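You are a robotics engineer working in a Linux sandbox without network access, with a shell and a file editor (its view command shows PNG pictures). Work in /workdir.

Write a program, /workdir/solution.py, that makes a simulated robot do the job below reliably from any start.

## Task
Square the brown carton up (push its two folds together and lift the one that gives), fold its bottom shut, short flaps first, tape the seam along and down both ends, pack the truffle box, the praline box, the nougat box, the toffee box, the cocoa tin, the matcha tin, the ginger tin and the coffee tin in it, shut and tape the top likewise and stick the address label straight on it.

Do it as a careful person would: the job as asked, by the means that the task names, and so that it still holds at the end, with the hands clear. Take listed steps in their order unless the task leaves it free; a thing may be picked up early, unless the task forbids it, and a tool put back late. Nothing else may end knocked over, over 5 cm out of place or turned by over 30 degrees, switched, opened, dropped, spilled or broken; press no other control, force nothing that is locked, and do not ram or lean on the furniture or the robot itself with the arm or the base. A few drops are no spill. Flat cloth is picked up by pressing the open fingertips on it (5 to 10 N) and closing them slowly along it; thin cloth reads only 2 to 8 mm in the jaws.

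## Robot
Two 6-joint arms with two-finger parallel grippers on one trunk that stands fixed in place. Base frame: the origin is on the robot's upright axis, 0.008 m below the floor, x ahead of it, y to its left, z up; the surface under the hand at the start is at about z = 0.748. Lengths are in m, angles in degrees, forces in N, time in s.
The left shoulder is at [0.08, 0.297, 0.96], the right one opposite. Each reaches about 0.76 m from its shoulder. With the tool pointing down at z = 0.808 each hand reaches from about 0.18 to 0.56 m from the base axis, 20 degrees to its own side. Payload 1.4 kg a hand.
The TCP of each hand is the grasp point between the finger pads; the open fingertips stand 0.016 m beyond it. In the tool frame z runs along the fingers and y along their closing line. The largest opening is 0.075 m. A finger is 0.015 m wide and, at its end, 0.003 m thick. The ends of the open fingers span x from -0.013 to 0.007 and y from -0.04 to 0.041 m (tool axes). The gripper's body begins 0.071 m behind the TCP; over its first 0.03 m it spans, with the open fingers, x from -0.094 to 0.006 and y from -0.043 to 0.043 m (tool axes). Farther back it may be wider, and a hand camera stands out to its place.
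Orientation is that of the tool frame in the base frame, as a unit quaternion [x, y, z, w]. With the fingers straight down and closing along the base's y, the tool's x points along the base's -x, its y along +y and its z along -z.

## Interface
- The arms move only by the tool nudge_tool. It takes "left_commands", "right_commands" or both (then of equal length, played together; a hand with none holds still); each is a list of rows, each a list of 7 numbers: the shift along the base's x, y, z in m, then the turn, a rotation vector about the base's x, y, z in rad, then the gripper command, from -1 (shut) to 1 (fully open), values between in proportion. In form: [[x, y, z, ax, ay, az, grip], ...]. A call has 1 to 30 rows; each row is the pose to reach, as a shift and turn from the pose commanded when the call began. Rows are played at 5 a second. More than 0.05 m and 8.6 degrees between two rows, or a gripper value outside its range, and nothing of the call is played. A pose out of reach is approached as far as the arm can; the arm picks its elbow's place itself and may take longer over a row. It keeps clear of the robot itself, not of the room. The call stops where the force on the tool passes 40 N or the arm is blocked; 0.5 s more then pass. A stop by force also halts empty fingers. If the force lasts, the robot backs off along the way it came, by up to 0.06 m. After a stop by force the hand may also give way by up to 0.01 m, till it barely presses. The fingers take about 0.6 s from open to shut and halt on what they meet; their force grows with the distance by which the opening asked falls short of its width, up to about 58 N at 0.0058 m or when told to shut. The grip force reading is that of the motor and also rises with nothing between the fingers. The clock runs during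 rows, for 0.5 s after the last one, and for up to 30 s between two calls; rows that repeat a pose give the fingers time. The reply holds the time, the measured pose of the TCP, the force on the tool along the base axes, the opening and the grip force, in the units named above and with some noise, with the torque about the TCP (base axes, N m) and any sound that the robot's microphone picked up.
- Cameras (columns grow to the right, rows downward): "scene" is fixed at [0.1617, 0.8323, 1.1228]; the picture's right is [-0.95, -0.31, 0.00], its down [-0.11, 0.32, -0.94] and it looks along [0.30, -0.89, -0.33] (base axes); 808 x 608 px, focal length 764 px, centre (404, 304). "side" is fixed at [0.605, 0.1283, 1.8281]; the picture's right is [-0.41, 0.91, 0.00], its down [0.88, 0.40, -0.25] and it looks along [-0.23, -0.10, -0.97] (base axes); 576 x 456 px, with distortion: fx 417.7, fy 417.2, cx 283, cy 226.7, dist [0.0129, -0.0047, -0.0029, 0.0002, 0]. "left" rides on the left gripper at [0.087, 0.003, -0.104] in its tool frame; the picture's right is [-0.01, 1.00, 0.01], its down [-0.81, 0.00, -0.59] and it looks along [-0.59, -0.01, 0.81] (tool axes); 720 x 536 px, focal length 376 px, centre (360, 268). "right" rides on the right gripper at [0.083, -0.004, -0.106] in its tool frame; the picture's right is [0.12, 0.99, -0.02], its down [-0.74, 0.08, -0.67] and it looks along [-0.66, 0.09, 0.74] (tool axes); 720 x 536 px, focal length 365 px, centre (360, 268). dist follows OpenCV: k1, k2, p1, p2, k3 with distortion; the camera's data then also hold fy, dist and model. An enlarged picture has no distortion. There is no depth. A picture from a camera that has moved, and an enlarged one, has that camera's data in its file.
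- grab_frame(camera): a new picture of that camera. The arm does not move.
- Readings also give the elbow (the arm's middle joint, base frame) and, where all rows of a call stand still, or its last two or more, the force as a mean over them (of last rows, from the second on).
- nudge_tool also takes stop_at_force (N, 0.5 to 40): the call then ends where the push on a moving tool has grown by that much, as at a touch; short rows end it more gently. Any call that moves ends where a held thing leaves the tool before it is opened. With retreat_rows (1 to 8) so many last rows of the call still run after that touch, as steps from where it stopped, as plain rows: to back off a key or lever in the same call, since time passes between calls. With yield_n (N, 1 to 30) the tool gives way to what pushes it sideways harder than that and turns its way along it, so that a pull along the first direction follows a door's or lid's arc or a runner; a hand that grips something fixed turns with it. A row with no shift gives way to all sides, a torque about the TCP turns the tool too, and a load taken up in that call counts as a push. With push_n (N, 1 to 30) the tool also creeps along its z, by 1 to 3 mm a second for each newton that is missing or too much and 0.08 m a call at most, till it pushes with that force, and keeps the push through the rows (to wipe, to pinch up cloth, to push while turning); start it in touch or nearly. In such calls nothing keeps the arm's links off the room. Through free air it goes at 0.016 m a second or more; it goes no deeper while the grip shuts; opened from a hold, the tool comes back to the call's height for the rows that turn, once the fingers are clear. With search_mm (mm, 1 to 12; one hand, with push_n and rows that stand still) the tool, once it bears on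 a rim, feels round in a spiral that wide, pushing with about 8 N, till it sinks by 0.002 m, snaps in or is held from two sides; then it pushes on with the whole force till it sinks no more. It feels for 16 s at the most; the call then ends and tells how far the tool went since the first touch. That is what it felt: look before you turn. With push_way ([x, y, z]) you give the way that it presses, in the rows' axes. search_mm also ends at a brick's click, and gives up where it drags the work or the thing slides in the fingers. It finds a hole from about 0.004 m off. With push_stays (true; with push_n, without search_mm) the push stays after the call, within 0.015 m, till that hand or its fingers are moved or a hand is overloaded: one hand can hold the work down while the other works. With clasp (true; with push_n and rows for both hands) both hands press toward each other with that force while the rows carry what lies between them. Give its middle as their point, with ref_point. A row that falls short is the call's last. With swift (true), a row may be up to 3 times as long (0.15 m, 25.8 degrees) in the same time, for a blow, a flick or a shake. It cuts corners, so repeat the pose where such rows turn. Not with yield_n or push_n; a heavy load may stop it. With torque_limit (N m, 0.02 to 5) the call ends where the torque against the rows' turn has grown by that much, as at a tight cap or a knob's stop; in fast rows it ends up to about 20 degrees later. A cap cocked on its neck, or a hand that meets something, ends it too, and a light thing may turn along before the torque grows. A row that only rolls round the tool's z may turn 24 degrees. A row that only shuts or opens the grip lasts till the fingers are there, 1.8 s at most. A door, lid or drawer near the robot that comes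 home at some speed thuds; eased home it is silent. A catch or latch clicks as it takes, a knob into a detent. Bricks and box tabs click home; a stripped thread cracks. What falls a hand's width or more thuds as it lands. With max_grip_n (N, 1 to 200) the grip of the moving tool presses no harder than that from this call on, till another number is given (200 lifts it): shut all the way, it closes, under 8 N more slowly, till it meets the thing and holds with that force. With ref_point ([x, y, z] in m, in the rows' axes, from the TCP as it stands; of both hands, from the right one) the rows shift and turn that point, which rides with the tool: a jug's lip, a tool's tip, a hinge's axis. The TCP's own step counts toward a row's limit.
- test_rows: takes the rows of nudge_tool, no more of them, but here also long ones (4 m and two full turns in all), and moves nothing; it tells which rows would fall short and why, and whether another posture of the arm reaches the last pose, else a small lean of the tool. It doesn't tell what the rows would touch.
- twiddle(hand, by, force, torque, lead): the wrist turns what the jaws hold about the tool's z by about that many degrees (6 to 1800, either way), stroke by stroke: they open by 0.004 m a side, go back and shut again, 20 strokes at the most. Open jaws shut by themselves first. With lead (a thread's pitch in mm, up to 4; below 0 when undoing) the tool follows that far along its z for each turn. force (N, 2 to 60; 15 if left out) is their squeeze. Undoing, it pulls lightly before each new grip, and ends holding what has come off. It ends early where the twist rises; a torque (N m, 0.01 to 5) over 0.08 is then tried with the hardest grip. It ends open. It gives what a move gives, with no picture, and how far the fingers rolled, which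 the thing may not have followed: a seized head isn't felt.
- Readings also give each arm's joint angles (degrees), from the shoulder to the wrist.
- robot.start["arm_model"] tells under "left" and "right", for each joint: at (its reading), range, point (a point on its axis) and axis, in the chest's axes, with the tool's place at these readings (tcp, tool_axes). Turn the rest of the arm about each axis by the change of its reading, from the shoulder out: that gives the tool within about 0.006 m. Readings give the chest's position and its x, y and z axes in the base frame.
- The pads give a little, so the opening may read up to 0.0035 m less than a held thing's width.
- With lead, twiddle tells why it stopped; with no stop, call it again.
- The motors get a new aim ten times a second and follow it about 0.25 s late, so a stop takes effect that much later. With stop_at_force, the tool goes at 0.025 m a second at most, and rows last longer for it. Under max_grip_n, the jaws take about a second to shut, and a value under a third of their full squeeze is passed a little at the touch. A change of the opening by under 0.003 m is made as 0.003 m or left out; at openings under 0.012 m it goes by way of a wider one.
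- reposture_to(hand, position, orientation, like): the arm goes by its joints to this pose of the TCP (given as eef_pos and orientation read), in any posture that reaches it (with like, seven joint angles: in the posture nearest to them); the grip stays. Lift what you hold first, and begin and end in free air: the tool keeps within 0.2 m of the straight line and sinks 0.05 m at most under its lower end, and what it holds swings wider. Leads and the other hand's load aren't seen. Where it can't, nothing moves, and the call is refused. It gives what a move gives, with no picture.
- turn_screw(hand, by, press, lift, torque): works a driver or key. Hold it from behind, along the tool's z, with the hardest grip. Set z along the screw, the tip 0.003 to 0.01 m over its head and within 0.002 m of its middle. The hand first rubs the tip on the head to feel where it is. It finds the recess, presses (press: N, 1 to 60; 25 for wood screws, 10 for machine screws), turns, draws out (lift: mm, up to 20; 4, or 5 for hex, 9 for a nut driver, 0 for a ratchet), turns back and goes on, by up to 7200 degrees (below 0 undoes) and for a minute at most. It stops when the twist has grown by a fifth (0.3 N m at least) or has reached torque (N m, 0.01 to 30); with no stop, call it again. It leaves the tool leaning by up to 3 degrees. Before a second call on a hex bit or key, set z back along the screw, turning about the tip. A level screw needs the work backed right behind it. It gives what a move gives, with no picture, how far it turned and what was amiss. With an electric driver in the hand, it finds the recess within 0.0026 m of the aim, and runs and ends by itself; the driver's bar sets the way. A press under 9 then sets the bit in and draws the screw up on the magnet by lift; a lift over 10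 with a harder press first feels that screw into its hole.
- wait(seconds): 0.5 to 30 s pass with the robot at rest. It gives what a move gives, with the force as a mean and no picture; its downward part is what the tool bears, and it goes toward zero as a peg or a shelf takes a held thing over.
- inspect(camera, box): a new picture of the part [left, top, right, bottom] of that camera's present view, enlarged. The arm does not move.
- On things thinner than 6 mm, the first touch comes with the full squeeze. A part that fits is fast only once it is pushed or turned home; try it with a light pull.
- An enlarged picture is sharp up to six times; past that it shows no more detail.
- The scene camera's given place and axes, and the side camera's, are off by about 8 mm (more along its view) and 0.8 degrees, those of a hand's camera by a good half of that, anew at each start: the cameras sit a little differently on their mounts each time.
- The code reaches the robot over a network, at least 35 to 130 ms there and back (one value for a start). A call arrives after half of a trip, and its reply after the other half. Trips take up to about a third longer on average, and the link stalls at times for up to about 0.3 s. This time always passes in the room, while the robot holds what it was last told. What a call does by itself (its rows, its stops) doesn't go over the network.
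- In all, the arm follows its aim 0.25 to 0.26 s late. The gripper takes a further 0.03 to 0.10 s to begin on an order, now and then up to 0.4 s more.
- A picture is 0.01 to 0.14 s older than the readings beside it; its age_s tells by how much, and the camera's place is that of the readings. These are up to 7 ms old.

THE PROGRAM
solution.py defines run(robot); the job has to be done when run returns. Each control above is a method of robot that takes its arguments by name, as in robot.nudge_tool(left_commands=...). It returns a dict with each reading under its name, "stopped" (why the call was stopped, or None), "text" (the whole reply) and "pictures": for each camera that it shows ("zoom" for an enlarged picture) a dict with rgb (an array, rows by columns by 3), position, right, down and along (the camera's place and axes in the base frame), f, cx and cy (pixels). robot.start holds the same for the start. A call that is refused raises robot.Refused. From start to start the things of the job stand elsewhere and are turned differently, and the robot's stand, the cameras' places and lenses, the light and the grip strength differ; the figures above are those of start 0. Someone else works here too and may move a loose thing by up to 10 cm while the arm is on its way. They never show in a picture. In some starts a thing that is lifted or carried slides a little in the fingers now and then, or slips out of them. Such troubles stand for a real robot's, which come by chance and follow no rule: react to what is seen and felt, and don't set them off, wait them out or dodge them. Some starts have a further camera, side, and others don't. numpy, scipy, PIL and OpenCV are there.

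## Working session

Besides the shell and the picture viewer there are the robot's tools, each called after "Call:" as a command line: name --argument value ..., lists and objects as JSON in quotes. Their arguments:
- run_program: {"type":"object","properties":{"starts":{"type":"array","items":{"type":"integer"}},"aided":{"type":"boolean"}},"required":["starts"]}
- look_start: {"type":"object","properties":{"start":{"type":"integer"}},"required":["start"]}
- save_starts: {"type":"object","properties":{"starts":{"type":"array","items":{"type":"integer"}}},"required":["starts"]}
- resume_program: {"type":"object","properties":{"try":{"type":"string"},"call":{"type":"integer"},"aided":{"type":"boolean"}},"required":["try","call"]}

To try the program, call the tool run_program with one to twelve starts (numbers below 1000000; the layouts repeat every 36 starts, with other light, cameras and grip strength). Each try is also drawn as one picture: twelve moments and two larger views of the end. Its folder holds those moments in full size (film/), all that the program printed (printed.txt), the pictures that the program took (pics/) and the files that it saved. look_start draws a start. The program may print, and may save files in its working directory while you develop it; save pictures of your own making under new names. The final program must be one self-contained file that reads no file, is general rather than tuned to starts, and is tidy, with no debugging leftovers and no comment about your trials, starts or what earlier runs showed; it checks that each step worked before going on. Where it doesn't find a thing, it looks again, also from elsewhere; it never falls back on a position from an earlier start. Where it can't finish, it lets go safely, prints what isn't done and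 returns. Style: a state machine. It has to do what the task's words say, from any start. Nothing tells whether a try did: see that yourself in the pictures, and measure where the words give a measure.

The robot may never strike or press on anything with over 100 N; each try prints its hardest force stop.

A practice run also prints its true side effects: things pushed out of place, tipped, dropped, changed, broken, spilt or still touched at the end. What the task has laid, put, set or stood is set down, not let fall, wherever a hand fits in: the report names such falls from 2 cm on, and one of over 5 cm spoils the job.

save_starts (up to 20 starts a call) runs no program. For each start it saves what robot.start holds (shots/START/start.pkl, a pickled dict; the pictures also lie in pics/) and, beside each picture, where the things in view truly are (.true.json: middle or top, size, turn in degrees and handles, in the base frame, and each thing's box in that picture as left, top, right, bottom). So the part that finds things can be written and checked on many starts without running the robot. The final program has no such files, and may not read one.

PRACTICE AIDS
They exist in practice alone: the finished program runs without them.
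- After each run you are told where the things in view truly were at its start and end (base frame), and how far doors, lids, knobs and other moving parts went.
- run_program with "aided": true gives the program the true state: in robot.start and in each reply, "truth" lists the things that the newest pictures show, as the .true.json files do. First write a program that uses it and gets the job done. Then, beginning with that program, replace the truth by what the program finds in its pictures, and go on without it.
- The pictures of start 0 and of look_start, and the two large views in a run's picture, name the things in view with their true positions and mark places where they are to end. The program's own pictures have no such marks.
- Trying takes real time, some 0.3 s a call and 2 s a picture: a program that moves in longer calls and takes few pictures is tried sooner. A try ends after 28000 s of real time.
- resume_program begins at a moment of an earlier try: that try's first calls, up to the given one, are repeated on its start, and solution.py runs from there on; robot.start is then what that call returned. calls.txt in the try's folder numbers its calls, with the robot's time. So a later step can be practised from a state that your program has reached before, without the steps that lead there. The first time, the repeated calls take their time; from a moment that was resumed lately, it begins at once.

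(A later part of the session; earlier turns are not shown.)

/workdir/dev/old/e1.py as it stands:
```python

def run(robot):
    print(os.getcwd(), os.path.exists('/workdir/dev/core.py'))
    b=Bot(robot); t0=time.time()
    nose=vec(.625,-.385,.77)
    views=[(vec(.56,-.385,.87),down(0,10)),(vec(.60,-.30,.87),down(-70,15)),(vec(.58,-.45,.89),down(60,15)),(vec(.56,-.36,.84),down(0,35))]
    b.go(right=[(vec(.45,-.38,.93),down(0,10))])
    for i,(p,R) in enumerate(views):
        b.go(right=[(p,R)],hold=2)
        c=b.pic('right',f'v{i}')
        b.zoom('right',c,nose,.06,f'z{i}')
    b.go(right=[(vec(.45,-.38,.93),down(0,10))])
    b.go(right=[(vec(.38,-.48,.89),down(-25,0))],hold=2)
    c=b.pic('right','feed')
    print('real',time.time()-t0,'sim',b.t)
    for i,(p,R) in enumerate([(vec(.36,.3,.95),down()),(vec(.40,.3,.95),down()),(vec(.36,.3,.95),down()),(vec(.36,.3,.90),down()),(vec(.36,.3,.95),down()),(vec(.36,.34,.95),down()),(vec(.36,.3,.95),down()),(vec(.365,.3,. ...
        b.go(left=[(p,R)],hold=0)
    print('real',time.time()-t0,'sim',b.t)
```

```bash
cd /workdir/dev; cat core.py rig.py
```

```text
import math
import numpy as np
import cv2
from scipy.spatial.transform import Rotation

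X, Y, Z = np.eye(3)


# ---------------------------------------------------------------- geometry

def vec(*a):
    return np.array(a, float)


def norm(v):
    return float(np.linalg.norm(v))


def unit(v):
    return np.asarray(v, float) / norm(v)


def sin(deg):
    return math.sin(math.radians(deg))


def cos(deg):
    return math.cos(math.radians(deg))


def heading(deg):
    return vec(cos(deg), sin(deg), 0)


def bearing(v):
    return math.degrees(math.atan2(v[1], v[0]))


def wrap(deg, period=360):
    return (deg + period / 2) % period - period / 2


def expm(w):
    return cv2.Rodrigues(np.asarray(w, float))[0]


def rot(axis, deg):
    return expm(unit(axis) * math.radians(deg))


def rotvec(R):
    return Rotation.from_matrix(R).as_rotvec()


def angle(A, B):
    return math.degrees(norm(rotvec(A @ B.T)))


def frame(z, x):
    """Tool axes with the fingers along z and the camera's side toward x."""
    z = unit(z)
    x = unit(x - z * np.dot(x, z))
    return np.column_stack([x, np.cross(z, x), z])


class Pose:
    """A place and three axes. `a @ b` chains two poses or carries points (rows) out of frame a."""

    def __init__(self, p=(0, 0, 0), R=np.eye(3)):
        self.p, self.R = np.array(p, float), np.array(R, float)

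    def __matmul__(self, other):
        if isinstance(other, Pose):
            return Pose(self.p + self.R @ other.p, self.R @ other.R)
        return np.asarray(other, float) @ self.R.T + self.p

    def __add__(self, shift):
        return Pose(self.p + shift, self.R)

    def inv(self):
        return Pose(-self.R.T @ self.p, self.R.T)

    def toward(self, other, s):
        return Pose(self.p + (other.p - self.p) * s, expm(rotvec(other.R @ self.R.T) * s) @ self.R)

    def back(self, d):
        """The tool drawn back along its fingers."""
        return self + -d * self.R[:, 2]


def flat(p, yaw):
    return Pose(p, rot(Z, yaw))


# ---------------------------------------------------------------- kinematics

TIP = vec(-.003, 0, .016)
STIFFNESS = vec(80, 80, 80, 10, 10, 10)


def tip_at(point, R, tip=TIP):
    return Pose(point - R @ tip, R)


def hand_balls(opening):
    """Balls (x, y, z, radius) that fill the gripper, in tool axes."""
    balls = []
    for z, xs, out, r in ((.011, (-.008, .002), .002, .005), (0, (-.009, .001), .003, .007),
                          (-.018, (-.022, -.002), .005, .010), (-.038, (-.048, -.026, -.005), .008, .013),
                          (-.058, (-.082, -.055, -.03, -.007), .011, .014)):
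        balls += [(x, s * (opening / 2 + out), z, r) for x in xs for s in (1, -1)]
    balls += [(x, y, -.086, .023) for x in (-.075, -.044, -.013) for y in (-.024, .024)]
    balls += [(-.044, 0, -.125, .04), (-.044, 0, -.166, .042), (.095, 0, -.118, .019)]
    balls += [(x, 0, -.125, .009) for x in (.01, .03, .05, .07)]
    return np.array(balls)


class Chain:
    """One arm: base yaw, three pitch joints, wrist yaw and roll."""
    USED = [0, 1, 3, 4, 5, 6]
    LEVEL = np.radians([0, 0, 90, 0, 90, 0])

    def __init__(self, model, chest):
        used = self.USED
        self.limits = np.radians(model['range'])[used]
        self.zero = np.radians(model['at'])[used]
        self.points = chest @ np.array(model['point'])[used]
        self.axes = np.array([unit(chest.R @ model['axis'][i]) for i in used])
        self.tool = chest @ Pose(model['tcp'], Rotation.from_matrix(np.array(model['tool_axes']).T).as_matrix())
        self.tool, self.points, self.axes = self.joints(self.LEVEL)
        self.zero = self.LEVEL
        base, shoulder, elbow, pitch, yaw, roll = self.points
        self.base, self.shoulder = base, shoulder
        self.upper, self.fore, self.neck = norm(elbow - shoulder), norm(pitch - elbow), yaw[0] - pitch[0]
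        self.bend = math.atan2(pitch[2] - elbow[2], pitch[0] - elbow[0])
        centre = vec(yaw[0], roll[1], roll[2])
        self.wrist = self.tool.inv() @ centre
        self.sign = np.sign([self.axes[0, 2], 1, 1, 1, self.axes[4, 2], self.axes[5, 0]])
        links = [(1, shoulder + (elbow - shoulder) * s, .048) for s in (0, .25, .5, .75, 1)]
        links += [(2, pitch - X * d, .04) for d in (0, .05, .1, .15, .2)]
        links += [(3, centre + Z * .055, .04), (3, (pitch + centre) / 2 + Z * .035, .036)]
        self.link, self.link_ball = [k[0] for k in links], np.array([[*k[1], k[2]] for k in links])

    def frames(self, Q):
        """Turn and shift of each link for rows of joint angles."""
        R, t, out = np.eye(3)[None], np.zeros((1, 3)), []
        for axis, point, a in zip(self.axes, self.points, (np.atleast_2d(Q) - self.zero).T):
            K = np.cross(np.eye(3), axis)
            step = np.eye(3) + np.sin(a)[:, None, None] * K + (1 - np.cos(a))[:, None, None] * (K @ K)
            t = t + (R @ (point - step @ point)[..., None])[..., 0]
            R = R @ step
            out.append((R, t))
        return out

    def joints(self, q):
        links = [Pose(t[0], R[0]) for R, t in self.frames(q)]
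        return (links[-1] @ self.tool, np.array([k @ p for k, p in zip(links, self.points)]),
                np.array([k.R @ a for k, a in zip(links, self.axes)]))

    def pose(self, q):
        R, t = self.frames(q)[-1]
        return Pose(t[0], R[0]) @ self.tool

    def balls(self, Q, hand):
        """Centres (rows, balls, 3) and radii of the arm's balls, then of the given ones of the hand."""
        links = self.frames(Q)
        arm = np.stack([links[i][0] @ b[:3] + links[i][1] for i, b in zip(self.link, self.link_ball)], 1)
        R, t = links[-1]
        tool = (self.tool @ hand[:, :3]) @ R.transpose(0, 2, 1) + t[:, None]
        return np.concatenate([arm, tool], 1), np.r_[self.link_ball[:, 3], hand[:, 3]]

    def solve_all(self, P, R):
        """Joint angles for rows of tool places and axes, and their margins in degrees (below 0: out of reach)."""
        w = P + R @ self.wrist - self.base
        turn = np.arctan2(w[:, 1], w[:, 0])
        c, s = np.cos(turn), np.sin(turn)
        yaw = np.arcsin(np.clip(c * R[:, 1, 2] - s * R[:, 0, 2], -1, 1))
        pitch = (np.arctan2(-R[:, 2, 2], c * R[:, 0, 2] + s * R[:, 1, 2]) + np.pi / 2) % (2 * np.pi) - np.pi / 2
        roll = np.arctan2(c * R[:, 1, 0] - s * R[:, 0, 0], c * R[:, 1, 1] - s * R[:, 0, 1])
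        a = np.hypot(w[:, 0], w[:, 1]) - (self.shoulder[0] - self.base[0]) - self.neck * np.cos(pitch)
        b = w[:, 2] - (self.shoulder[2] - self.base[2]) + self.neck * np.sin(pitch)
        d = np.hypot(a, b)
        elbow = np.arccos(np.clip((d * d - self.upper ** 2 - self.fore ** 2) / (2 * self.upper * self.fore), -1, 1))
        lift = np.arctan2(a, b) - np.arctan2(self.fore * np.sin(elbow), self.upper + self.fore * np.cos(elbow))
        elbow += self.bend - np.pi / 2
        Q = self.LEVEL + self.sign * np.column_stack([turn, lift, elbow, pitch - lift - elbow, yaw, roll])
        margin = np.degrees(np.minimum(Q - self.limits[:, 0], self.limits[:, 1] - Q).min(1))
        return Q, np.minimum(margin, (self.upper + self.fore - d) * 1000)

    def solve(self, pose):
        Q, margin = self.solve_all(pose.p[None], pose.R[None])
        return Q[0], margin[0]

    def loaded(self, pose, forces):
        """The command that holds the soft arm at a pose while it exerts (force, point) pairs."""
        q = self.solve(pose)[0]
        _, points, axes = self.joints(q)
        torque = sum(np.sum(axes * np.cross(at - points, force), 1) for force, at in forces)
        return self.pose(q + torque / STIFFNESS)


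# ---------------------------------------------------------------- room and paths

class Block:
    """An obstacle: a box with a pose and half sizes."""

    def __init__(self, pose, half):
        self.pose, self.half = pose, np.array(half, float)

    def distance(self, points):
        d = np.abs((points - self.pose.p) @ self.pose.R) - self.half
        return np.sqrt((np.maximum(d, 0) ** 2).sum(-1)) + np.minimum(d.max(-1), 0)


ROBOT = [Block(Pose((.02, 0, .62)), (.125, .45, .27)), Block(Pose((-.03, 0, 1.2)), (.04, .04, .5))]


def gap_between(a, b):
    """Least gap between two sets of balls, row by row."""
    d = np.linalg.norm(a[0][:, :, None] - b[0][:, None], axis=-1) - a[1][:, None] - b[1]
    return d.min((1, 2))


class Space:
    """The room as one arm has it, with its hand's balls and the other arm's."""

    def __init__(self, chain, hand, blocks, other=None):
        self.chain, self.hand, self.blocks, self.other = chain, hand, ROBOT + list(blocks), other
        self.slack = np.r_[np.full(len(chain.link), .008), np.clip(np.linalg.norm(hand[:, :3], axis=1) * .05, 0, .008)]

    def gaps(self, Q):
        centres, radii = self.chain.balls(Q, self.hand)
        centres, radii = centres[:, 2:], (radii + self.slack)[2:]
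        gap = np.min([(b.distance(centres) - radii).min(1) for b in self.blocks], 0)
        own = len(self.chain.link) - 2
        gap = np.minimum(gap, .02 + gap_between((centres[:, :3], radii[:3]), (centres[:, own:], radii[own:])))
        if self.other is not None:
            gap = np.minimum(gap, gap_between((centres, radii), self.other) - .01)
        return gap

    def route(self, q0, q1, margin=.02):
        """Joint way points from q0 to q1. Near its two ends the way may be as tight as they are."""
        ends = np.array([q0, q1])
        tight = np.minimum(self.gaps(ends) - .001, margin)

        def free(a, b):
            Q = np.linspace(a, b, int(np.abs(b - a).max() / .025) + 2)
            away = np.abs(Q[:, None] - ends).max(2)
            return (self.gaps(Q) >= np.minimum((tight + np.maximum(away - .03, 0) * .03).min(1), margin)).all()

        if free(q0, q1):
            return [q0, q1]
        rng = np.random.default_rng(0)
        low = np.maximum(self.chain.limits[:, 0] + .1, ends.min(0) - .8)
        high = np.minimum(self.chain.limits[:, 1] - .1, ends.max(0) + .8)
        low[2] = max(low[2], .5)
        trees = [[(q0, None)], [(q1, None)]]
        for i in range(3000):
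            tree, other = trees[i % 2], trees[1 - i % 2]
            aim = rng.uniform(low, high)
            near = min(tree, key=lambda node: norm(node[0] - aim))
            new = near[0] + (aim - near[0]) * min(1, rng.uniform(.15, .7) / norm(aim - near[0]))
            if not free(near[0], new):
                continue
            tree.append((new, near))
            meet = min(other, key=lambda node: norm(node[0] - new))
            if free(new, meet[0]):
                halves = [[], []]
                for half, node in ((halves[i % 2], tree[-1]), (halves[1 - i % 2], meet)):
                    while node:
                        half.append(node[0])
                        node = node[1]
                return shortened(halves[0][::-1] + halves[1], free, rng)
        return None


def shortened(way, free, rng):
    for _ in range(60):
        if len(way) < 3:
            break
        i, j = sorted(rng.choice(len(way) - 1, 2, replace=False))
        a, b = (way[k] + (way[k + 1] - way[k]) * rng.uniform() for k in (i, j))
        if free(way[i], way[j + 1]):
            way = way[:i + 1] + way[j + 1:]
        elif free(a, b):
            way = way[:i + 1] + [a, b] + way[j + 1:]
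    return way


# ---------------------------------------------------------------- moving the arms

class Trouble(Exception):
    """A step did not work."""


class Aim:
    """A way point: tool pose, the force to exert at a tool point there, and the jaws' opening (None: as before)."""

    def __init__(self, pose, force=(0, 0, 0), opening=None, at=TIP):
        self.pose, self.force, self.opening, self.at = pose, np.array(force, float), opening, at

    def toward(self, other, s):
        pose = self.pose.toward(other.pose, s)
        start, end = self.pose @ other.at, other.pose @ other.at
        return Aim(tip_at(start + (end - start) * s, pose.R, other.at), self.force + (other.force - self.force) * s,
                   other.opening, other.at)


class Arm:
    FULL = .075

    def __init__(self, name, model, reading):
        self.name = name
        self.chain = Chain(model, Pose(reading['chest position']))
        self.tilt = Pose()
        self.load, self.weight = np.zeros((0, 4)), (0, TIP)
        self.bias = np.zeros(3)
        self.read(reading)
        self.opening = self.width
        self.restart()

    def read(self, reading):
        key = self.name + '_'
        self.read_pose = Pose(reading[key + 'eef_pos'], Rotation.from_quat(reading[key + 'orientation']).as_matrix())
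        self.q = np.radians(reading[key + 'joint angles'])[Chain.USED]
        self.force = np.array(reading.get(key + 'mean force', reading[key + 'ft_force']))
        self.width = reading[key + 'gripper_width']

    def restart(self):
        """After a stop the arm is told to stay where it is."""
        self.command, self.aim, self.bias = self.read_pose, Aim(self.pose), np.zeros(3)

    @property
    def pose(self):
        return self.read_pose @ self.tilt

    def solve(self, pose):
        return self.chain.solve(pose @ self.tilt.inv())

    def reach(self, pose):
        return self.solve(pose)[1]

    def hand(self, opening=None):
        balls = np.vstack([hand_balls(self.width if opening is None else opening), self.load])
        return np.column_stack([self.tilt @ balls[:, :3], balls[:, 3]])

    def balls(self, q=None):
        return self.chain.balls(self.q if q is None else q, self.hand())

    def row(self, aim):
        forces = [(aim.force, aim.pose @ aim.at), (Z * self.weight[0], aim.pose @ self.weight[1])]
        return self.chain.loaded((aim.pose + self.bias) @ self.tilt.inv(), forces)


class Rig:
    """Both arms and the cameras."""

    def __init__(self, robot, model):
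        self.robot = robot
        self.left, self.right = self.arms = [Arm(name, model[name], robot.start) for name in ('left', 'right')]

    def other(self, arm):
        return self.right if arm is self.left else self.left

    def call(self, name, **arguments):
        try:
            reply = getattr(self.robot, name)(**arguments)
        except self.robot.Refused as refusal:
            raise Trouble(f'{name} was refused: {refusal}')
        if 'left_eef_pos' in reply:
            for arm in self.arms:
                arm.read(reply)
        return reply

    def play(self, rows, **options):
        """Play rows of aims, equally many for each arm. Returns why it stopped early, or None."""
        lists = {}
        for arm, aims in rows.items():
            lists[arm], opening = [], arm.opening
            for aim in aims:
                if arm.reach(aim.pose) < -1:
                    raise Trouble(f'the {arm.name} hand does not reach {np.round(aim.pose.p, 3)}')
                opening = opening if aim.opening is None else aim.opening
                lists[arm].append((arm.row(aim), opening, aim))
        steps = [{arm: (arm.command, arm.opening, arm.aim) for arm in lists}]
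        for row in zip(*lists.values()):
            last, row = steps[-1], dict(zip(lists, row))
            n = max(int(max(norm(row[a][0].p - last[a][0].p) / .048, angle(row[a][0].R, last[a][0].R) / 8.3)) for a in row)
            steps += [{a: (last[a][0].toward(row[a][0], (i + 1) / (n + 1)), *row[a][1:]) for a in row} for i in range(n + 1)]
        for i in range(1, len(steps), 30):
            part = steps[i:i + 30]
            commands = {arm.name + '_commands': [
                [*map(float, step[arm][0].p - arm.command.p), *map(float, rotvec(step[arm][0].R @ arm.command.R.T)),
                 float(np.clip(2 * step[arm][1] / Arm.FULL - 1, -1, 1))] for step in part] for arm in lists}
            reply = self.call('nudge_tool', **commands, **options)
            stopped = reply['stopped'] or ('out of reach' if 'out of reach' in reply['text'] else None)
            for arm in lists:
                arm.command, arm.opening, arm.aim = part[-1][arm]
                if stopped:
                    arm.restart()
            if stopped:
                return stopped
        return None

    def go(self, ways, speed=.1, spin=30, hold=0, **options):
        """Move along straight lines through way points (poses or aims), the arms in step."""
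        ways = {arm: [w if isinstance(w, Aim) else Aim(w) for w in (way if isinstance(way, list) else [way])]
                for arm, way in ways.items()}
        rows, last = {arm: [] for arm in ways}, {arm: arm.aim for arm in ways}
        for i in range(max(map(len, ways.values()))):
            aims = {arm: way[min(i, len(way) - 1)] for arm, way in ways.items()}
            seconds = max(max(norm(a.pose @ a.at - last[arm].pose @ a.at) / speed, angle(a.pose.R, last[arm].pose.R) / spin,
                              norm(a.force - last[arm].force) / 15) for arm, a in aims.items())
            n = max(1, math.ceil(seconds * 5 - .2))
            for arm, aim in aims.items():
                rows[arm] += [last[arm].toward(aim, (j + 1) / n) for j in range(n)]
            last = aims
        return self.play({arm: row + row[-1:] * hold for arm, row in rows.items()}, **options)

    def jaws(self, arm, opening, hold=2, **options):
        aim = arm.aim
        return self.play({arm: [Aim(aim.pose, aim.force, opening, aim.at)] * (1 + hold)}, **options)

    def settle(self, *arms, tolerance=.0015, tries=3):
        """Make up for the joints' friction until the tools are where they are aimed."""
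        for _ in range(tries):
            off = {arm: arm.aim.pose @ arm.aim.at - arm.pose @ arm.aim.at for arm in arms}
            late = [arm for arm in arms if norm(off[arm]) > tolerance]
            if not late:
                return
            for arm in late:
                arm.bias = np.clip(arm.bias + off[arm], -.015, .015)
            self.play({arm: [arm.aim] * 2 for arm in late})

    def space(self, arm, blocks, opening=None, other=True):
        opening = max(arm.width, opening or 0)
        return Space(arm.chain, arm.hand(opening), blocks, self.other(arm).balls() if other else None)

    def travel(self, goals, blocks, opening=None, margin=.02, pace=1.):
        """Bring the hands to poses by a free way: together where that is clear, else one after the other."""
        ends = {}
        for arm, pose in goals.items():
            ends[arm], reach = arm.solve(pose)
            if reach < 0:
                raise Trouble(f'the {arm.name} hand does not reach {np.round(pose.p, 3)}')
        rows = None
        if len(goals) == 2:
            ways = {arm: self.space(arm, blocks, opening, False).route(arm.q, q, margin) for arm, q in ends.items()}
            if all(ways.values()):
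                rows = {arm: joint_rows(arm.chain, way, pace) for arm, way in ways.items()}
                n = max(map(len, rows.values()))
                rows = {arm: np.array(r + r[-1:] * (n - len(r))) for arm, r in rows.items()}
                gaps = gap_between(*(arm.balls(r) for arm, r in rows.items()))
                if gaps.min() < min(.04, gaps[0] - .002, gaps[-1] - .002):
                    rows = None
        if rows:
            return self.follow(rows, opening)
        waiting = list(goals)
        while waiting:
            for arm in waiting:
                space = self.space(arm, blocks, opening)
                way = space.route(arm.q, ends[arm], margin) if len(waiting) == 1 or space.gaps(ends[arm])[0] > -.01 else None
                if way:
                    break
            else:
                raise Trouble(f'no free way for the {arm.name} hand')
            self.follow({arm: joint_rows(arm.chain, way, pace)}, opening)
            waiting.remove(arm)

    def follow(self, rows, opening):
        for arm in rows:
            arm.bias = np.zeros(3)
        stopped = self.play({arm: [Aim(arm.chain.pose(q) @ arm.tilt, opening=opening) for q in r] for arm, r in rows.items()})
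        if stopped:
            raise Trouble(f'an arm was stopped on its way: {stopped}')


def joint_rows(chain, way, pace):
    """Rows along joint way points, with a short rest at each sharp corner."""
    rows = []
    for i, (a, b) in enumerate(zip(way, way[1:])):
        if i and np.dot(unit(b - a + 1e-9), unit(a - way[i - 1] + 1e-9)) < .7:
            rows.append(a)
        poses = [chain.pose(q) for q in np.linspace(a, b, 5)]
        length = sum(max(norm(u.p - v.p) / .04, angle(u.R, v.R) / 8) for u, v in zip(poses, poses[1:]))
        rows += list(np.linspace(a, b, int(max(length, np.abs(b - a).max() / .15) / pace) + 2)[1:])
    return rows
```

```bash
cd /workdir/dev; cat box.py fold.py xlib.py mk.sh t3.py q v.sh
```

```text
# ---------------------------------------------------------------- the carton

LONG, SHORT, WALL, FLAP, BOARD = .23, .16, .101, .08, .0035


class Carton:
    """The upright carton. Its frame lies in the middle of the upper hinges, x toward the right end."""

    def __init__(self, pose, depth, corner=90):
        self.pose, self.depth, self.corner = pose, depth, corner
        self.folds = {'left': 0, 'right': 0, 'front': 0, 'back': 0}

    def hinge(self, side):
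        """Middle of a flap's hinge, the wall's outward normal and half the hinge's length."""
        u, up = self.pose.R[:, 0], self.pose.R[:, 2]
        across = self.pose.R @ heading(self.corner)
        sign = 1 if side in ('right', 'back') else -1
        if side in ('front', 'back'):
            return self.pose.p + sign * across * SHORT / 2, sign * np.cross(up, u), LONG / 2
        return self.pose.p + sign * u * LONG / 2 - up * BOARD, sign * np.cross(across, up), SHORT / 2

    def flap(self, side, fold):
        """Frame on the middle of the hinge: z toward the flap's free edge, x out of its outer face."""
        at, out, _ = self.hinge(side)
        up = self.pose.R[:, 2]
        return Pose(at, frame(cos(fold) * up - sin(fold) * out, cos(fold) * out + sin(fold) * up))

    def blocks(self, without=()):
        blocks = []
        for side, fold in self.folds.items():
            half = self.hinge(side)[2]
            blocks.append(Block(self.flap(side, 0) @ Pose((0, 0, -self.depth / 2)), (.002, half, self.depth / 2)))
            if side not in without:
                blocks.append(Block(self.flap(side, fold) @ Pose((0, 0, FLAP / 2)), (.002, half, FLAP / 2)))
        return blocks


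# ---------------------------------------------------------------- choosing the hand's attitude

def attitudes(step=10):
    """Tool axes that point level or below, with every roll."""
    out = []
    for lean in range(0, 91, step):
        for toward in np.linspace(0, 360, max(1, round(360 / step * sin(lean))), endpoint=False):
            tip = rot(heading(toward - 90), lean) @ frame(-Z, -X)
            out += [tip @ rot(Z, roll) for roll in range(0, 360, step)]
    return np.array(out)


ATTITUDES = attitudes()
FINGER_TIP = np.array([(x, y, .016) for x in (-.013, .007) for y in (-.0023, .0023)])
FINGER_ROOT = np.array([(x, s * y, -.062) for x, y in ((-.07, .012), (.007, .024)) for s in (1, -1)])


def merit(b, arm, way, blocks, opening=0, other=True):
    Q, m = arm.chain.solve_all(np.array([p.p for p in way]), np.array([p.R for p in way]))
    if m.min() < 0: return m.min() / 20 - 5
    sp = b.space(arm, blocks, 0, other); sp.hand = arm.hand(opening)
    return min(m.min() / 20, sp.gaps(Q).min() / .015 + .3)


def on_flap(C, side, fold, slant, turn, off, r=.058):
    F = C.flap(side, fold)
    return pinch(F.p + F.R[:, 1] * off, -F.R[:, 2], turn * F.R[:, 1], slant * turn, r)


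def push_way(b, arm, C, side, blocks, folds, offs=(-.04, -.02, 0, .02, .04), other=True, rho=.055, verbose=True):
    at, out, half = C.hinge(side); along = np.cross(Z, out)
    R = ATTITUDES
    roots = np.einsum('nij,kj->nki', R, FINGER_ROOT - TIP)
    slants = np.degrees(np.arctan2(-roots @ out, roots @ Z))
    cam, heel = slants.max(1), slants.min(1)
    sp = b.space(arm, list(blocks) + C.blocks([side]), 0, other); sp.hand = arm.hand(0)
    layers = []
    for fold in folds:
        F = C.flap(side, fold); normal = F.R[:, 0]
        Rs = R[(cam < fold + 10) & (heel > fold - 172)]
        tips = np.einsum('nij,kj->nki', Rs, FINGER_TIP)
        P = F @ vec(BOARD, 0, rho) - Rs @ TIP + normal * ((Rs @ TIP) @ normal - (tips @ normal).min(1))[:, None]
        O = np.repeat(offs, len(P)); P = np.tile(P, (len(offs), 1)) + O[:, None] * along; Rs = np.tile(Rs, (len(offs), 1, 1))
        Q, m = arm.chain.solve_all(P, Rs)
        k = np.flatnonzero(m > 3)
        if not len(k): return None
        score = np.minimum(m[k] / 20, sp.gaps(Q[k]) / .015 + .2).clip(max=1)
        order = np.argsort(-score + np.abs(O[k]))[:1500]; order = order[score[order] > 0]
        if not len(order): print('none at', fold); return None
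        k = k[order]
        layers.append((P[k], Rs[k], O[k], score[order]))
    cost, back = (1 - layers[0][3]) ** 2, []
    for a, c in zip(layers, layers[1:]):
        total = cost[:, None] + (3 - a[1].reshape(-1, 9) @ c[1].reshape(-1, 9).T) * 2 + ((a[2][:, None] - c[2]) / .08) ** 2
        back.append(total.argmin(0)); cost = total.min(0) + (1 - c[3]) ** 2
    i = [cost.argmin()]
    for k in back[::-1]: i.append(k[i[-1]])
    way = [Pose(l[0][j], l[1][j]) for l, j in zip(layers, i[::-1])]
    if verbose: print(arm.name, side, round(cost.min(), 2), [(round(float(l[3][j]), 1), float(l[2][j])) for l, j in zip(layers, i[::-1])], [(int(bearing(p.R[:, 2])), int(math.degrees(math.acos(-p.R[2, 2].clip(-1,1)))), int(bearing(p.R[:, 0]))) for p in way])
    return way

import pickle, os, time
from PIL import Image
np.set_printoptions(precision=4, suppress=True, linewidth=170)
MODEL = pickle.load(open('/workdir/shots/0/start.pkl', 'rb'))['arm_model']
DOWN = frame(-Z, -X)


class Dev(Rig):
    def __init__(s, robot, keep=None, n=0):
        s.n = n; s.truth = {}; s.log = []; s.extra = {}
        super().__init__(robot, robot.start.get('arm_model') or MODEL)
        if keep:
            k = pickle.load(open('/workdir/runs/' + keep + '.pkl', 'rb'))
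            s.n, s.truth, s.extra = k['n'], k['truth'], k['extra']
            for a, d in zip(s.arms, k['arms']):
                a.command, a.tilt = Pose(*d['command']), Pose(*d['tilt'])
                a.aim = Aim(Pose(*d['pose']), d['force'], None, d['at'])
                a.opening, a.load, a.weight, a.bias = d['rest']
        s.tr(robot.start)

    def tr(s, r):
        s.last = {t['name']: t for t in r.get('truth') or []}
        s.truth.update(s.last)

    def call(s, name, **k):
        s.n += 1
        r = super().call(name, **k); s.tr(r); s.reply = r
        if name == 'nudge_tool':
            extra = [l for l in r['text'].split('\n') if not (l.startswith(('left_', 'right_', 'chest', 'time')) or 'joints allow' in l)]
            if extra or r['stopped']: print('  !!', s.n, r['stopped'], extra)
        return r

    def say(s, *arms):
        for a in arms or s.arms:
            print(f'#{s.n} {a.name[0]} tip', a.pose @ a.aim.at, 'e', np.round((a.pose @ a.aim.at - a.aim.pose @ a.aim.at) * 1e3).astype(int), 'F', np.round(a.force, 1), 'w%.1f' % (a.width * 1e3))

    def pic(s, cam, name=None, box=None):
        r = s.call('inspect', camera=cam, box=[int(b) for b in box]) if box is not None else s.call('grab_frame', camera=cam)
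        c = dict(r['pictures']['zoom' if box is not None else cam])
        rec = {k: v for k, v in c.items() if k != 'rgb'}
        rec.update(cam=cam, n=s.n, name=name, truth=dict(s.last), arms=[dict(p=a.read_pose.p, R=a.read_pose.R, q=a.q, w=a.width, f=a.force) for a in s.arms])
        s.log.append(rec); pickle.dump(s.log, open('log.pkl', 'wb'))
        if name: Image.fromarray(c['rgb']).save(name + '.png')
        return c

    def zoom(s, cam, base, P, rad, name):
        Q = np.array([base[k] for k in ('right', 'down', 'along')]) @ (P - base['position'])
        u = Q[:2] / Q[2] * base['f'] + [base['cx'], base['cy']]; r = rad / Q[2] * base['f']
        H, W = base['rgb'].shape[:2]
        return s.pic(cam, name, [max(0, u[0] - r * 1.3), max(0, u[1] - r), min(W, u[0] + r * 1.3), min(H, u[1] + r)])

    def keep(s, tag):
        print('KEEP', tag, 'call', s.n)
        t = lambda P: (P.p, P.R)
        pickle.dump(dict(truth=s.truth, n=s.n, extra=s.extra, arms=[dict(command=t(a.command), tilt=t(a.tilt), pose=t(a.aim.pose), force=a.aim.force, at=a.aim.at, rest=(a.opening, a.load, a.weight, a.bias)) for a in s.arms]), open(f'{tag}.pkl', 'wb'))

    def brief(s, *names, tag=''):
        o = []
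        for n, t in s.last.items():
            if n.startswith('brown carton') and 'inside' not in n:
                k = ''.join(w[0] for w in n.replace('back', 'Back').split()[2:]) if n != 'brown carton' else 'C'
                o.append(k + ('=%.0f' % t['now'] if 'now' in t else '') + ('@%.3f,%.3f,%.3f' % tuple(t['centre']) if k in names else ''))
        print('  T', tag, ' '.join(sorted(o)))

    def c(s, n):
        return np.array(s.truth[n if n in s.truth else 'brown carton ' + n]['centre'])

    def things(s, zt, card=.72):
        B = [Block(Pose((.6, 0, zt - .05)), (.45, .8, .05)), Block(Pose((card + .12, -.1, zt + .12)), (.12, .3, .14))]
        for n, t in s.truth.items():
            if n.endswith(('tin', 'box')): B.append(Block(flat(t['centre'], t['yaw']), (.023, .023, .019)))
            if n == 'red tape gun' and t['tilt'] < 10: B.append(Block(flat(t['centre'], t['yaw']), (.155, .065, .03)))
            if n == 'address label': B.append(Block(flat(np.array(t['centre']) - Z * .04, t['yaw']), (.07, .1, .04)))
        return B


def clasp_pose(c, n, d, w, g=30):
    return tip_at(c - n * w, frame(cos(g) * n + sin(g) * d, d), vec(-.013, 0, .016))


def start0(b):
    from json import load
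    for t in load(open('/workdir/shots/0/pics/000_side.true.json'))['things']: b.truth.setdefault(t['name'], t)
    b.truth.setdefault('red tape gun', dict(centre=[.36, -.37, .777], yaw=-8, tilt=0))


def pinch(hinge, d, e, g, r=.055):
    """Pinch a flap: d from its free edge to the hinge, e along the hinge (the way the tool slants)."""
    return Pose(hinge - d * r, frame(cos(g) * d + sin(g) * e, -e))


def true_carton(b, zt, legs=True):
    t = b.truth['brown carton']; yaw = t['yaw']
    f, k = b.c('brown carton'), b.c('back wall')
    d = rot(Z, -yaw) @ (k - f)
    mid = (f + k) / 2; h = .181 if legs else .1045
    return Carton(flat((mid[0], mid[1], zt + h), yaw), h, math.degrees(math.acos(d[0] / .16)))
#!/bin/bash
cd /workdir/dev; cat core.py rig.py box.py xlib.py fold.py "$@" > ../solution.py; python3 -m py_compile ../solution.py && rm -rf ../__pycache__
exec(open('core.py').read()+open('rig.py').read()+open('box.py').read()+open('xlib.py').read()+open('fold.py').read())
ch={h:Chain(MODEL[h],Pose((0,0,.96))) for h in ('left','right')}
def chk(h,pose,blocks,w=0):
    q,m=ch[h].solve(pose); c,r=ch[h].balls(q,hand_balls(w))
    return int(m), int(1e3*min((b.distance(c[0])-r).min() for b in blocks))
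def both(pl,pr,wl=0,wr=0):
    return int(1e3*gap_between(ch['left'].balls(ch['left'].solve(pl)[0],hand_balls(wl)),ch['right'].balls(ch['right'].solve(pr)[0],hand_balls(wr)))[0])
class Fake:
    """Ideal robot for dry runs."""
    class Refused(Exception): pass
    def __init__(s, keep=None, start=None):
        s.start = dict(pickle.load(open('/workdir/shots/0/start.pkl', 'rb'))) if start is None else start
        s.P = {h: Pose(s.start[h+'_eef_pos'], Rotation.from_quat(s.start[h+'_orientation']).as_matrix()) for h in ch}; s.w = {h: .075 for h in ch}; s.t = 0
        if keep:
            k = pickle.load(open('/workdir/runs/' + keep + '.pkl', 'rb'))
            for h, d in zip(ch, k['arms']): s.P[h] = Pose(*d['command']); s.w[h] = d['rest'][0]
        s.start.update(s.reply())
    def reply(s):
        r = dict(stopped=None, text='time', time=s.t)
        for h in ch:
            q = np.zeros(7); q[Chain.USED] = ch[h].solve(s.P[h])[0]
            r.update({h+'_eef_pos': s.P[h].p, h+'_orientation': Rotation.from_matrix(s.P[h].R).as_quat(), h+'_joint angles': np.degrees(q), h+'_ft_force': np.zeros(3), h+'_gripper_width': s.w[h]})
        return r
    def nudge_tool(s, **k):
        n = 0
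        for h in ch:
            if h+'_commands' in k:
                c = k[h+'_commands'][-1]; n = len(k[h+'_commands'])
                s.P[h] = Pose(s.P[h].p + c[:3], expm(c[3:6]) @ s.P[h].R); s.w[h] = (c[6]+1)/2*.075
        s.t += n*.2+.7
        return s.reply()
def dry(script, keep=None):
    g = globals(); exec(open(script).read(), g)
    Dev.pic = lambda *a, **k: None; Dev.keep = lambda *a: None; Dev.say = lambda *a: None; Dev.brief = lambda *a, **k: None
    f = Fake(keep); g['run'](f); print('dry ok', round(f.t))
#!/bin/bash
cd /workdir/dev; python3 -
#!/bin/bash
cd /workdir/runs; cd $(ls -d * | tail -1); c=$1; w=$2; shift; shift; python3 ../../dev/grid.py $c $w $(for f in "$@"; do echo $f.png; done) 2>/dev/null
```

```bash
cd /workdir/dev; cat e1.py; echo ------; cat e4.py; echo ------; cat e6.py; echo ------; cat e7.py; echo -----; cat e8.py; ls ../runs | tail -5; ls ../start0/pics
```

```text
def run(robot):
    b=Dev(robot,n=55); L,R=b.arms; zt=.748; w=.1185
    from json import load
    for t in load(open('/workdir/shots/0/pics/000_side.true.json'))['things']: b.truth.setdefault(t['name'],t)
    b.truth['red tape gun']=dict(centre=[.36,-.37,.777],yaw=-8,tilt=0)
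    b.go({L:L.pose+vec(0,.06,.10),R:R.pose+vec(0,-.06,.02)},hold=2)
    b.pic('scene'); b.brief('C','lw','rw')
    # over-bend: left tip is the stop on the left wall, right tip pushes the right wall
    x=.389; A=b.c('brown carton')[1]+.115
    def wall(A,a,s,side):
        d=vec(0,-cos(a),sin(a)); n=vec(0,sin(a),cos(a))*side
        return vec(x,A-(.23 if side<0 else 0),zt+.0035)+d*s+n*.0035
    RL=rot(X,-60)@DOWN; RR=rot(X,30)@DOWN
    def tube(a):
        c=(wall(A,a,.08,1)+wall(A,a,.08,-1))/2
        return Block(Pose(c),(.13,.125+abs(.08*cos(a)),.085))
    b.travel({L:tip_at(wall(A,76,.06,1)+Y*.03,RL),R:tip_at(wall(A,76,.12,-1)-Y*.04,RR)},b.things(zt)+[tube(76)])
    b.pic('scene','a'); b.say()
    stop=wall(A,90,.06,1)
    def at(a):
        A2=stop[1]+.0566/sin(a)*cos(a)-.0035/sin(a)
        return {L:tip_at(stop,RL),R:tip_at(wall(A2,a,.125,-1),RR)}
    b.go(at(76),speed=.04)
    for top in (125,140):
        ws=[at(a) for a in range(80,top+1,5)]
        b.go({h:[w[h] for w in ws] for h in b.arms},speed=.05,hold=3); b.pic('scene',f'o{top}'); b.brief('C',tag=top); b.say()
        ws=[at(a) for a in range(top,55,-5)]
        b.go({h:[w[h] for w in ws] for h in b.arms},speed=.05,hold=3); b.pic('scene',f'r{top}'); b.brief('C',tag='rel')
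    b.keep('bent')
------

def run(robot):
    b=Dev(robot,'020_start0/bent'); L,R=b.arms; zt=.748
    b.go({L:L.pose+vec(0,.04,.03),R:R.pose+vec(0,-.10,.02)},hold=4)
    b.pic('scene'); b.brief('C','lw','rw','Bw')
    c=(b.c('left wall')+b.c('right wall'))/2; Bw=b.c('back wall')
    def st(P,al,th,lead,g=48):
        Q=rot(Z,al)@rot(Y,th); a,u,e=Q@X,Q@Z,-Q@Y
        return pinch(P-.181*a+.157*u+.036*e,rot(Z,al)@rot(Y,th+lead)@X,e,g)
    P0=vec(Bw[0]+.1305,Bw[1]+.036,zt); P1=vec(.356,-.078,zt)
    first=st(P0,0,0,20); low=first+vec(-.003,0,-.015)
    b.travel({L:low.back(.06),R:Pose((.3,-.36,.92),DOWN)},b.things(zt)+[Block(Pose(c),(.13,.14,.085))],opening=.06)
    b.go({L:low},speed=.06); b.pic('scene','a')
    b.go({L:[Aim(first,opening=.02)]},speed=.04); b.jaws(L,0); b.say(L)
    b.pic('scene','b'); b.brief('C','Bw')
    b.keep('pinched')
    for i,(s,al,th,lead) in enumerate(((.3,15,15,20),(.7,35,28,20),(1,50,38,20),(1,50,55,20),(1,50,75,12),(1,50,90,0))):
        b.go({L:st(P0+(P1-P0)*s,al,th,lead)},speed=.07,spin=20,hold=2); b.say(L)
        b.pic('scene',f'c{i}'); b.brief('C','Bw')
    b.keep('stood')
    b.jaws(L,.03); b.go({L:L.pose.back(.05)},speed=.05,hold=2)
    b.pic('scene','d'); b.brief('C','Bw','lw','rw'); b.pic('side','e'); b.brief('C','Bw','lw','rw')
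    b.keep('free')
------

def run(robot):
    b=Dev(robot,'023_start0/stood'); L,R=b.arms; zt=.748
    C=true_carton(b,zt); print(C.pose.p,C.corner)
    u,v=C.pose.R[:,0],C.pose.R[:,1]; back=C.hinge('back')[0]
    def P(cor): return pinch(back-C.pose.R@heading(cor)*SHORT+u*.055,-Z,u,38,.06)
    b.travel({R:P(70).back(.045)},b.things(zt)+C.blocks(),opening=.05)
    b.go({R:P(70)},speed=.06); b.jaws(R,0); b.say()
    def sweep(a0,a1): b.go({R:[P(a) for a in np.linspace(a0,a1,9)[1:]]},speed=.08,hold=2)
    sweep(70,150); b.say(); b.pic('side','a'); b.brief('C',tag=150)
    sweep(150,90); b.say(); b.pic('side','b'); b.brief('C',tag=90)
    b.go({R:Aim(P(90),opening=.05),L:Aim(L.aim.pose,opening=.05)},hold=4)
    b.go({h:h.aim.pose.back(.05) for h in b.arms},hold=1)
    b.pic('side','c'); b.brief('C',tag='free'); b.pic('scene','d'); b.brief('C',tag='free')
    b.keep('square')
    C=true_carton(b,zt); print(C.pose.p,C.corner)
    u,v=C.pose.R[:,0],C.pose.R[:,1]; KL=vec(.007,0,.016)
    def at(a):
        rho=.055; ll=np.interp(a,(0,90,150),(30,28,15)); lr=np.interp(a,(0,45,90,120),(25,15,5,0))
        return {L:Aim(tip_at(C.flap('left',a)@vec(.004,.015,rho),frame(-Z*cos(ll)+u*sin(ll),-u),KL),at=KL),
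                R:Aim(tip_at(C.flap('right',a)@vec(.006,-.015,rho),frame(-Z*cos(lr)+v*sin(lr),-v)))}
    def go(As,**k):
        ws=[at(a) for a in As]; b.go({h:[w[h] for w in ws] for h in b.arms},**k)
    B=b.things(zt)+C.blocks()
    b.travel({h:k.pose for h,k in at(-25).items()},B,opening=0)
    go([-10],speed=.04); b.settle(L,R)
    for As in ((0,15,30),(45,60),(75,90),(60,30,0),(30,60,90,105,120),(90,60,30)):
        go(As,speed=.04,hold=3); b.say(); b.pic('side',f'a{b.n}'); b.brief('C',tag=As[-1])
    b.pic('scene','e'); b.brief('C')
    b.keep('f')
------

def run(robot):
    b=Dev(robot,'026_start0/square'); L,R=b.arms; zt=.748
    C=true_carton(b,zt); print(C.pose.p,C.corner)
    u,v=C.pose.R[:,0],C.pose.R[:,1]; KL=vec(.007,0,.016)
    def at(a):
        rho=.055; ll=np.interp(a,(0,90,150),(30,28,15)); lr=np.interp(a,(0,45,90,120),(25,15,5,0))
        return {L:Aim(tip_at(C.flap('left',a)@vec(.004,.015,rho),frame(-Z*cos(ll)+u*sin(ll),-u),KL),at=KL),
                R:Aim(tip_at(C.flap('right',a)@vec(.006,-.015,rho),frame(-Z*cos(lr)+v*sin(lr),-v)))}
    def go(As,**k):
        ws=[at(a) for a in As]; b.go({h:[w[h] for w in ws] for h in b.arms},**k)
    B=b.things(zt)+C.blocks(); b.go({L:L.aim.pose+Z*.025,R:Pose(R.aim.pose.p+Z*.02,rot(u,25)@R.aim.pose.R)}); b.go({h:Aim(h.aim.pose,opening=0) for h in b.arms},hold=2)
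    b.travel({h:k.pose for h,k in at(-25).items()},B,opening=0)
    go([-10],speed=.04); b.settle(L,R)
    for As in ((0,15,30),(45,60),(75,90),(60,30,0),(30,60,90,105,120),(90,60,30)):
        go(As,speed=.04,hold=3); b.say(); b.pic('side',f'a{b.n}'); b.brief('C',tag=As[-1])
    b.pic('scene','e'); b.brief('C')
    b.keep('f')
-----

def run(robot):
    b=Dev(robot,'023_start0/stood'); L,R=b.arms; zt=.748
    C0=true_carton(b,zt); back=C0.hinge('back')[0]+vec(.002,.002,.002); B=b.things(zt)
    def tube(c): return Carton(Pose(back-C0.pose.R@heading(c)*.08,C0.pose.R),.181,c)
    P=lambda c,a: on_flap(tube(c),'right',a,28,1,0,.068)
    b.travel({R:P(70,0)+Z*.038},B+C0.blocks(),opening=.05)
    b.go({R:P(70,0)},speed=.06); b.jaws(R,0)
    b.go({R:[P(80,0),P(90,0),P(91,15),P(91,30),P(91,47)]},speed=.06,hold=1); b.say(R)
    C=tube(90); s=np.sign(P(90,0).R[:,1]@C.hinge('right')[1])
    def push(a): return -C.flap('right',a).R[:,0]*(1.5+.008*(.41*a+6.5)/.052)
    def peel(a,lam,w,f=1):
        K=vec(.007,s*w/2,.016); k0=P(90,0)@vec(.007,0,.016); loc=C.flap('right',0).inv()@k0
        return Aim(tip_at(C.flap('right',a)@vec(BOARD/2,loc[1],loc[2]),P(90,lam).R,K),push(a)*f,opening=w,at=K)
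    for k in ((47,45,.004,.5),(50,45,.008),(58,38,.025),(70,28,.04),(85,15,.04),(100,8,.04)):
        print(round(merit(b,R,[peel(*k).pose],C.blocks(['right']),k[2]),2),end=' ')
        b.go({R:peel(*k)},speed=.05,hold=2); b.say(R); b.pic('side',f'p{b.n}'); b.brief('C',tag=k)
    b.go({R:[peel(70,8,.04,.5),peel(40,8,.04,0),peel(40,8,.04).pose+Z*.045]},hold=1); b.pic('side','c'); b.brief('C')
    b.keep('pre')
    C.folds['right']=50; A=(15,55,90,112,135,160)
    way=push_way(b,R,C,'right',B[:2],A,offs=(.02,.04))
    way=[Aim(p,push(a)*(a>50)) for p,a in zip(way,A)]
    b.jaws(R,0); b.travel({R:way[0].pose},B+C.blocks()); b.settle(R)
    for i in ((1,2),(3,4),(3,2,1,0),(1,2,3,4,5),(4,3,2,1,0)):
        b.go({R:[way[k] for k in i]},speed=.05,hold=3); b.say(R); b.pic('side',f'r{b.n}'); b.brief('C',tag=i)
    b.keep('right')
032_start0
033_start0
034_start0
035_start0
036_start0
000_left.json
000_left.png
000_right.json
000_right.png
000_scene.json
000_scene.png
000_side.json
000_side.png
```

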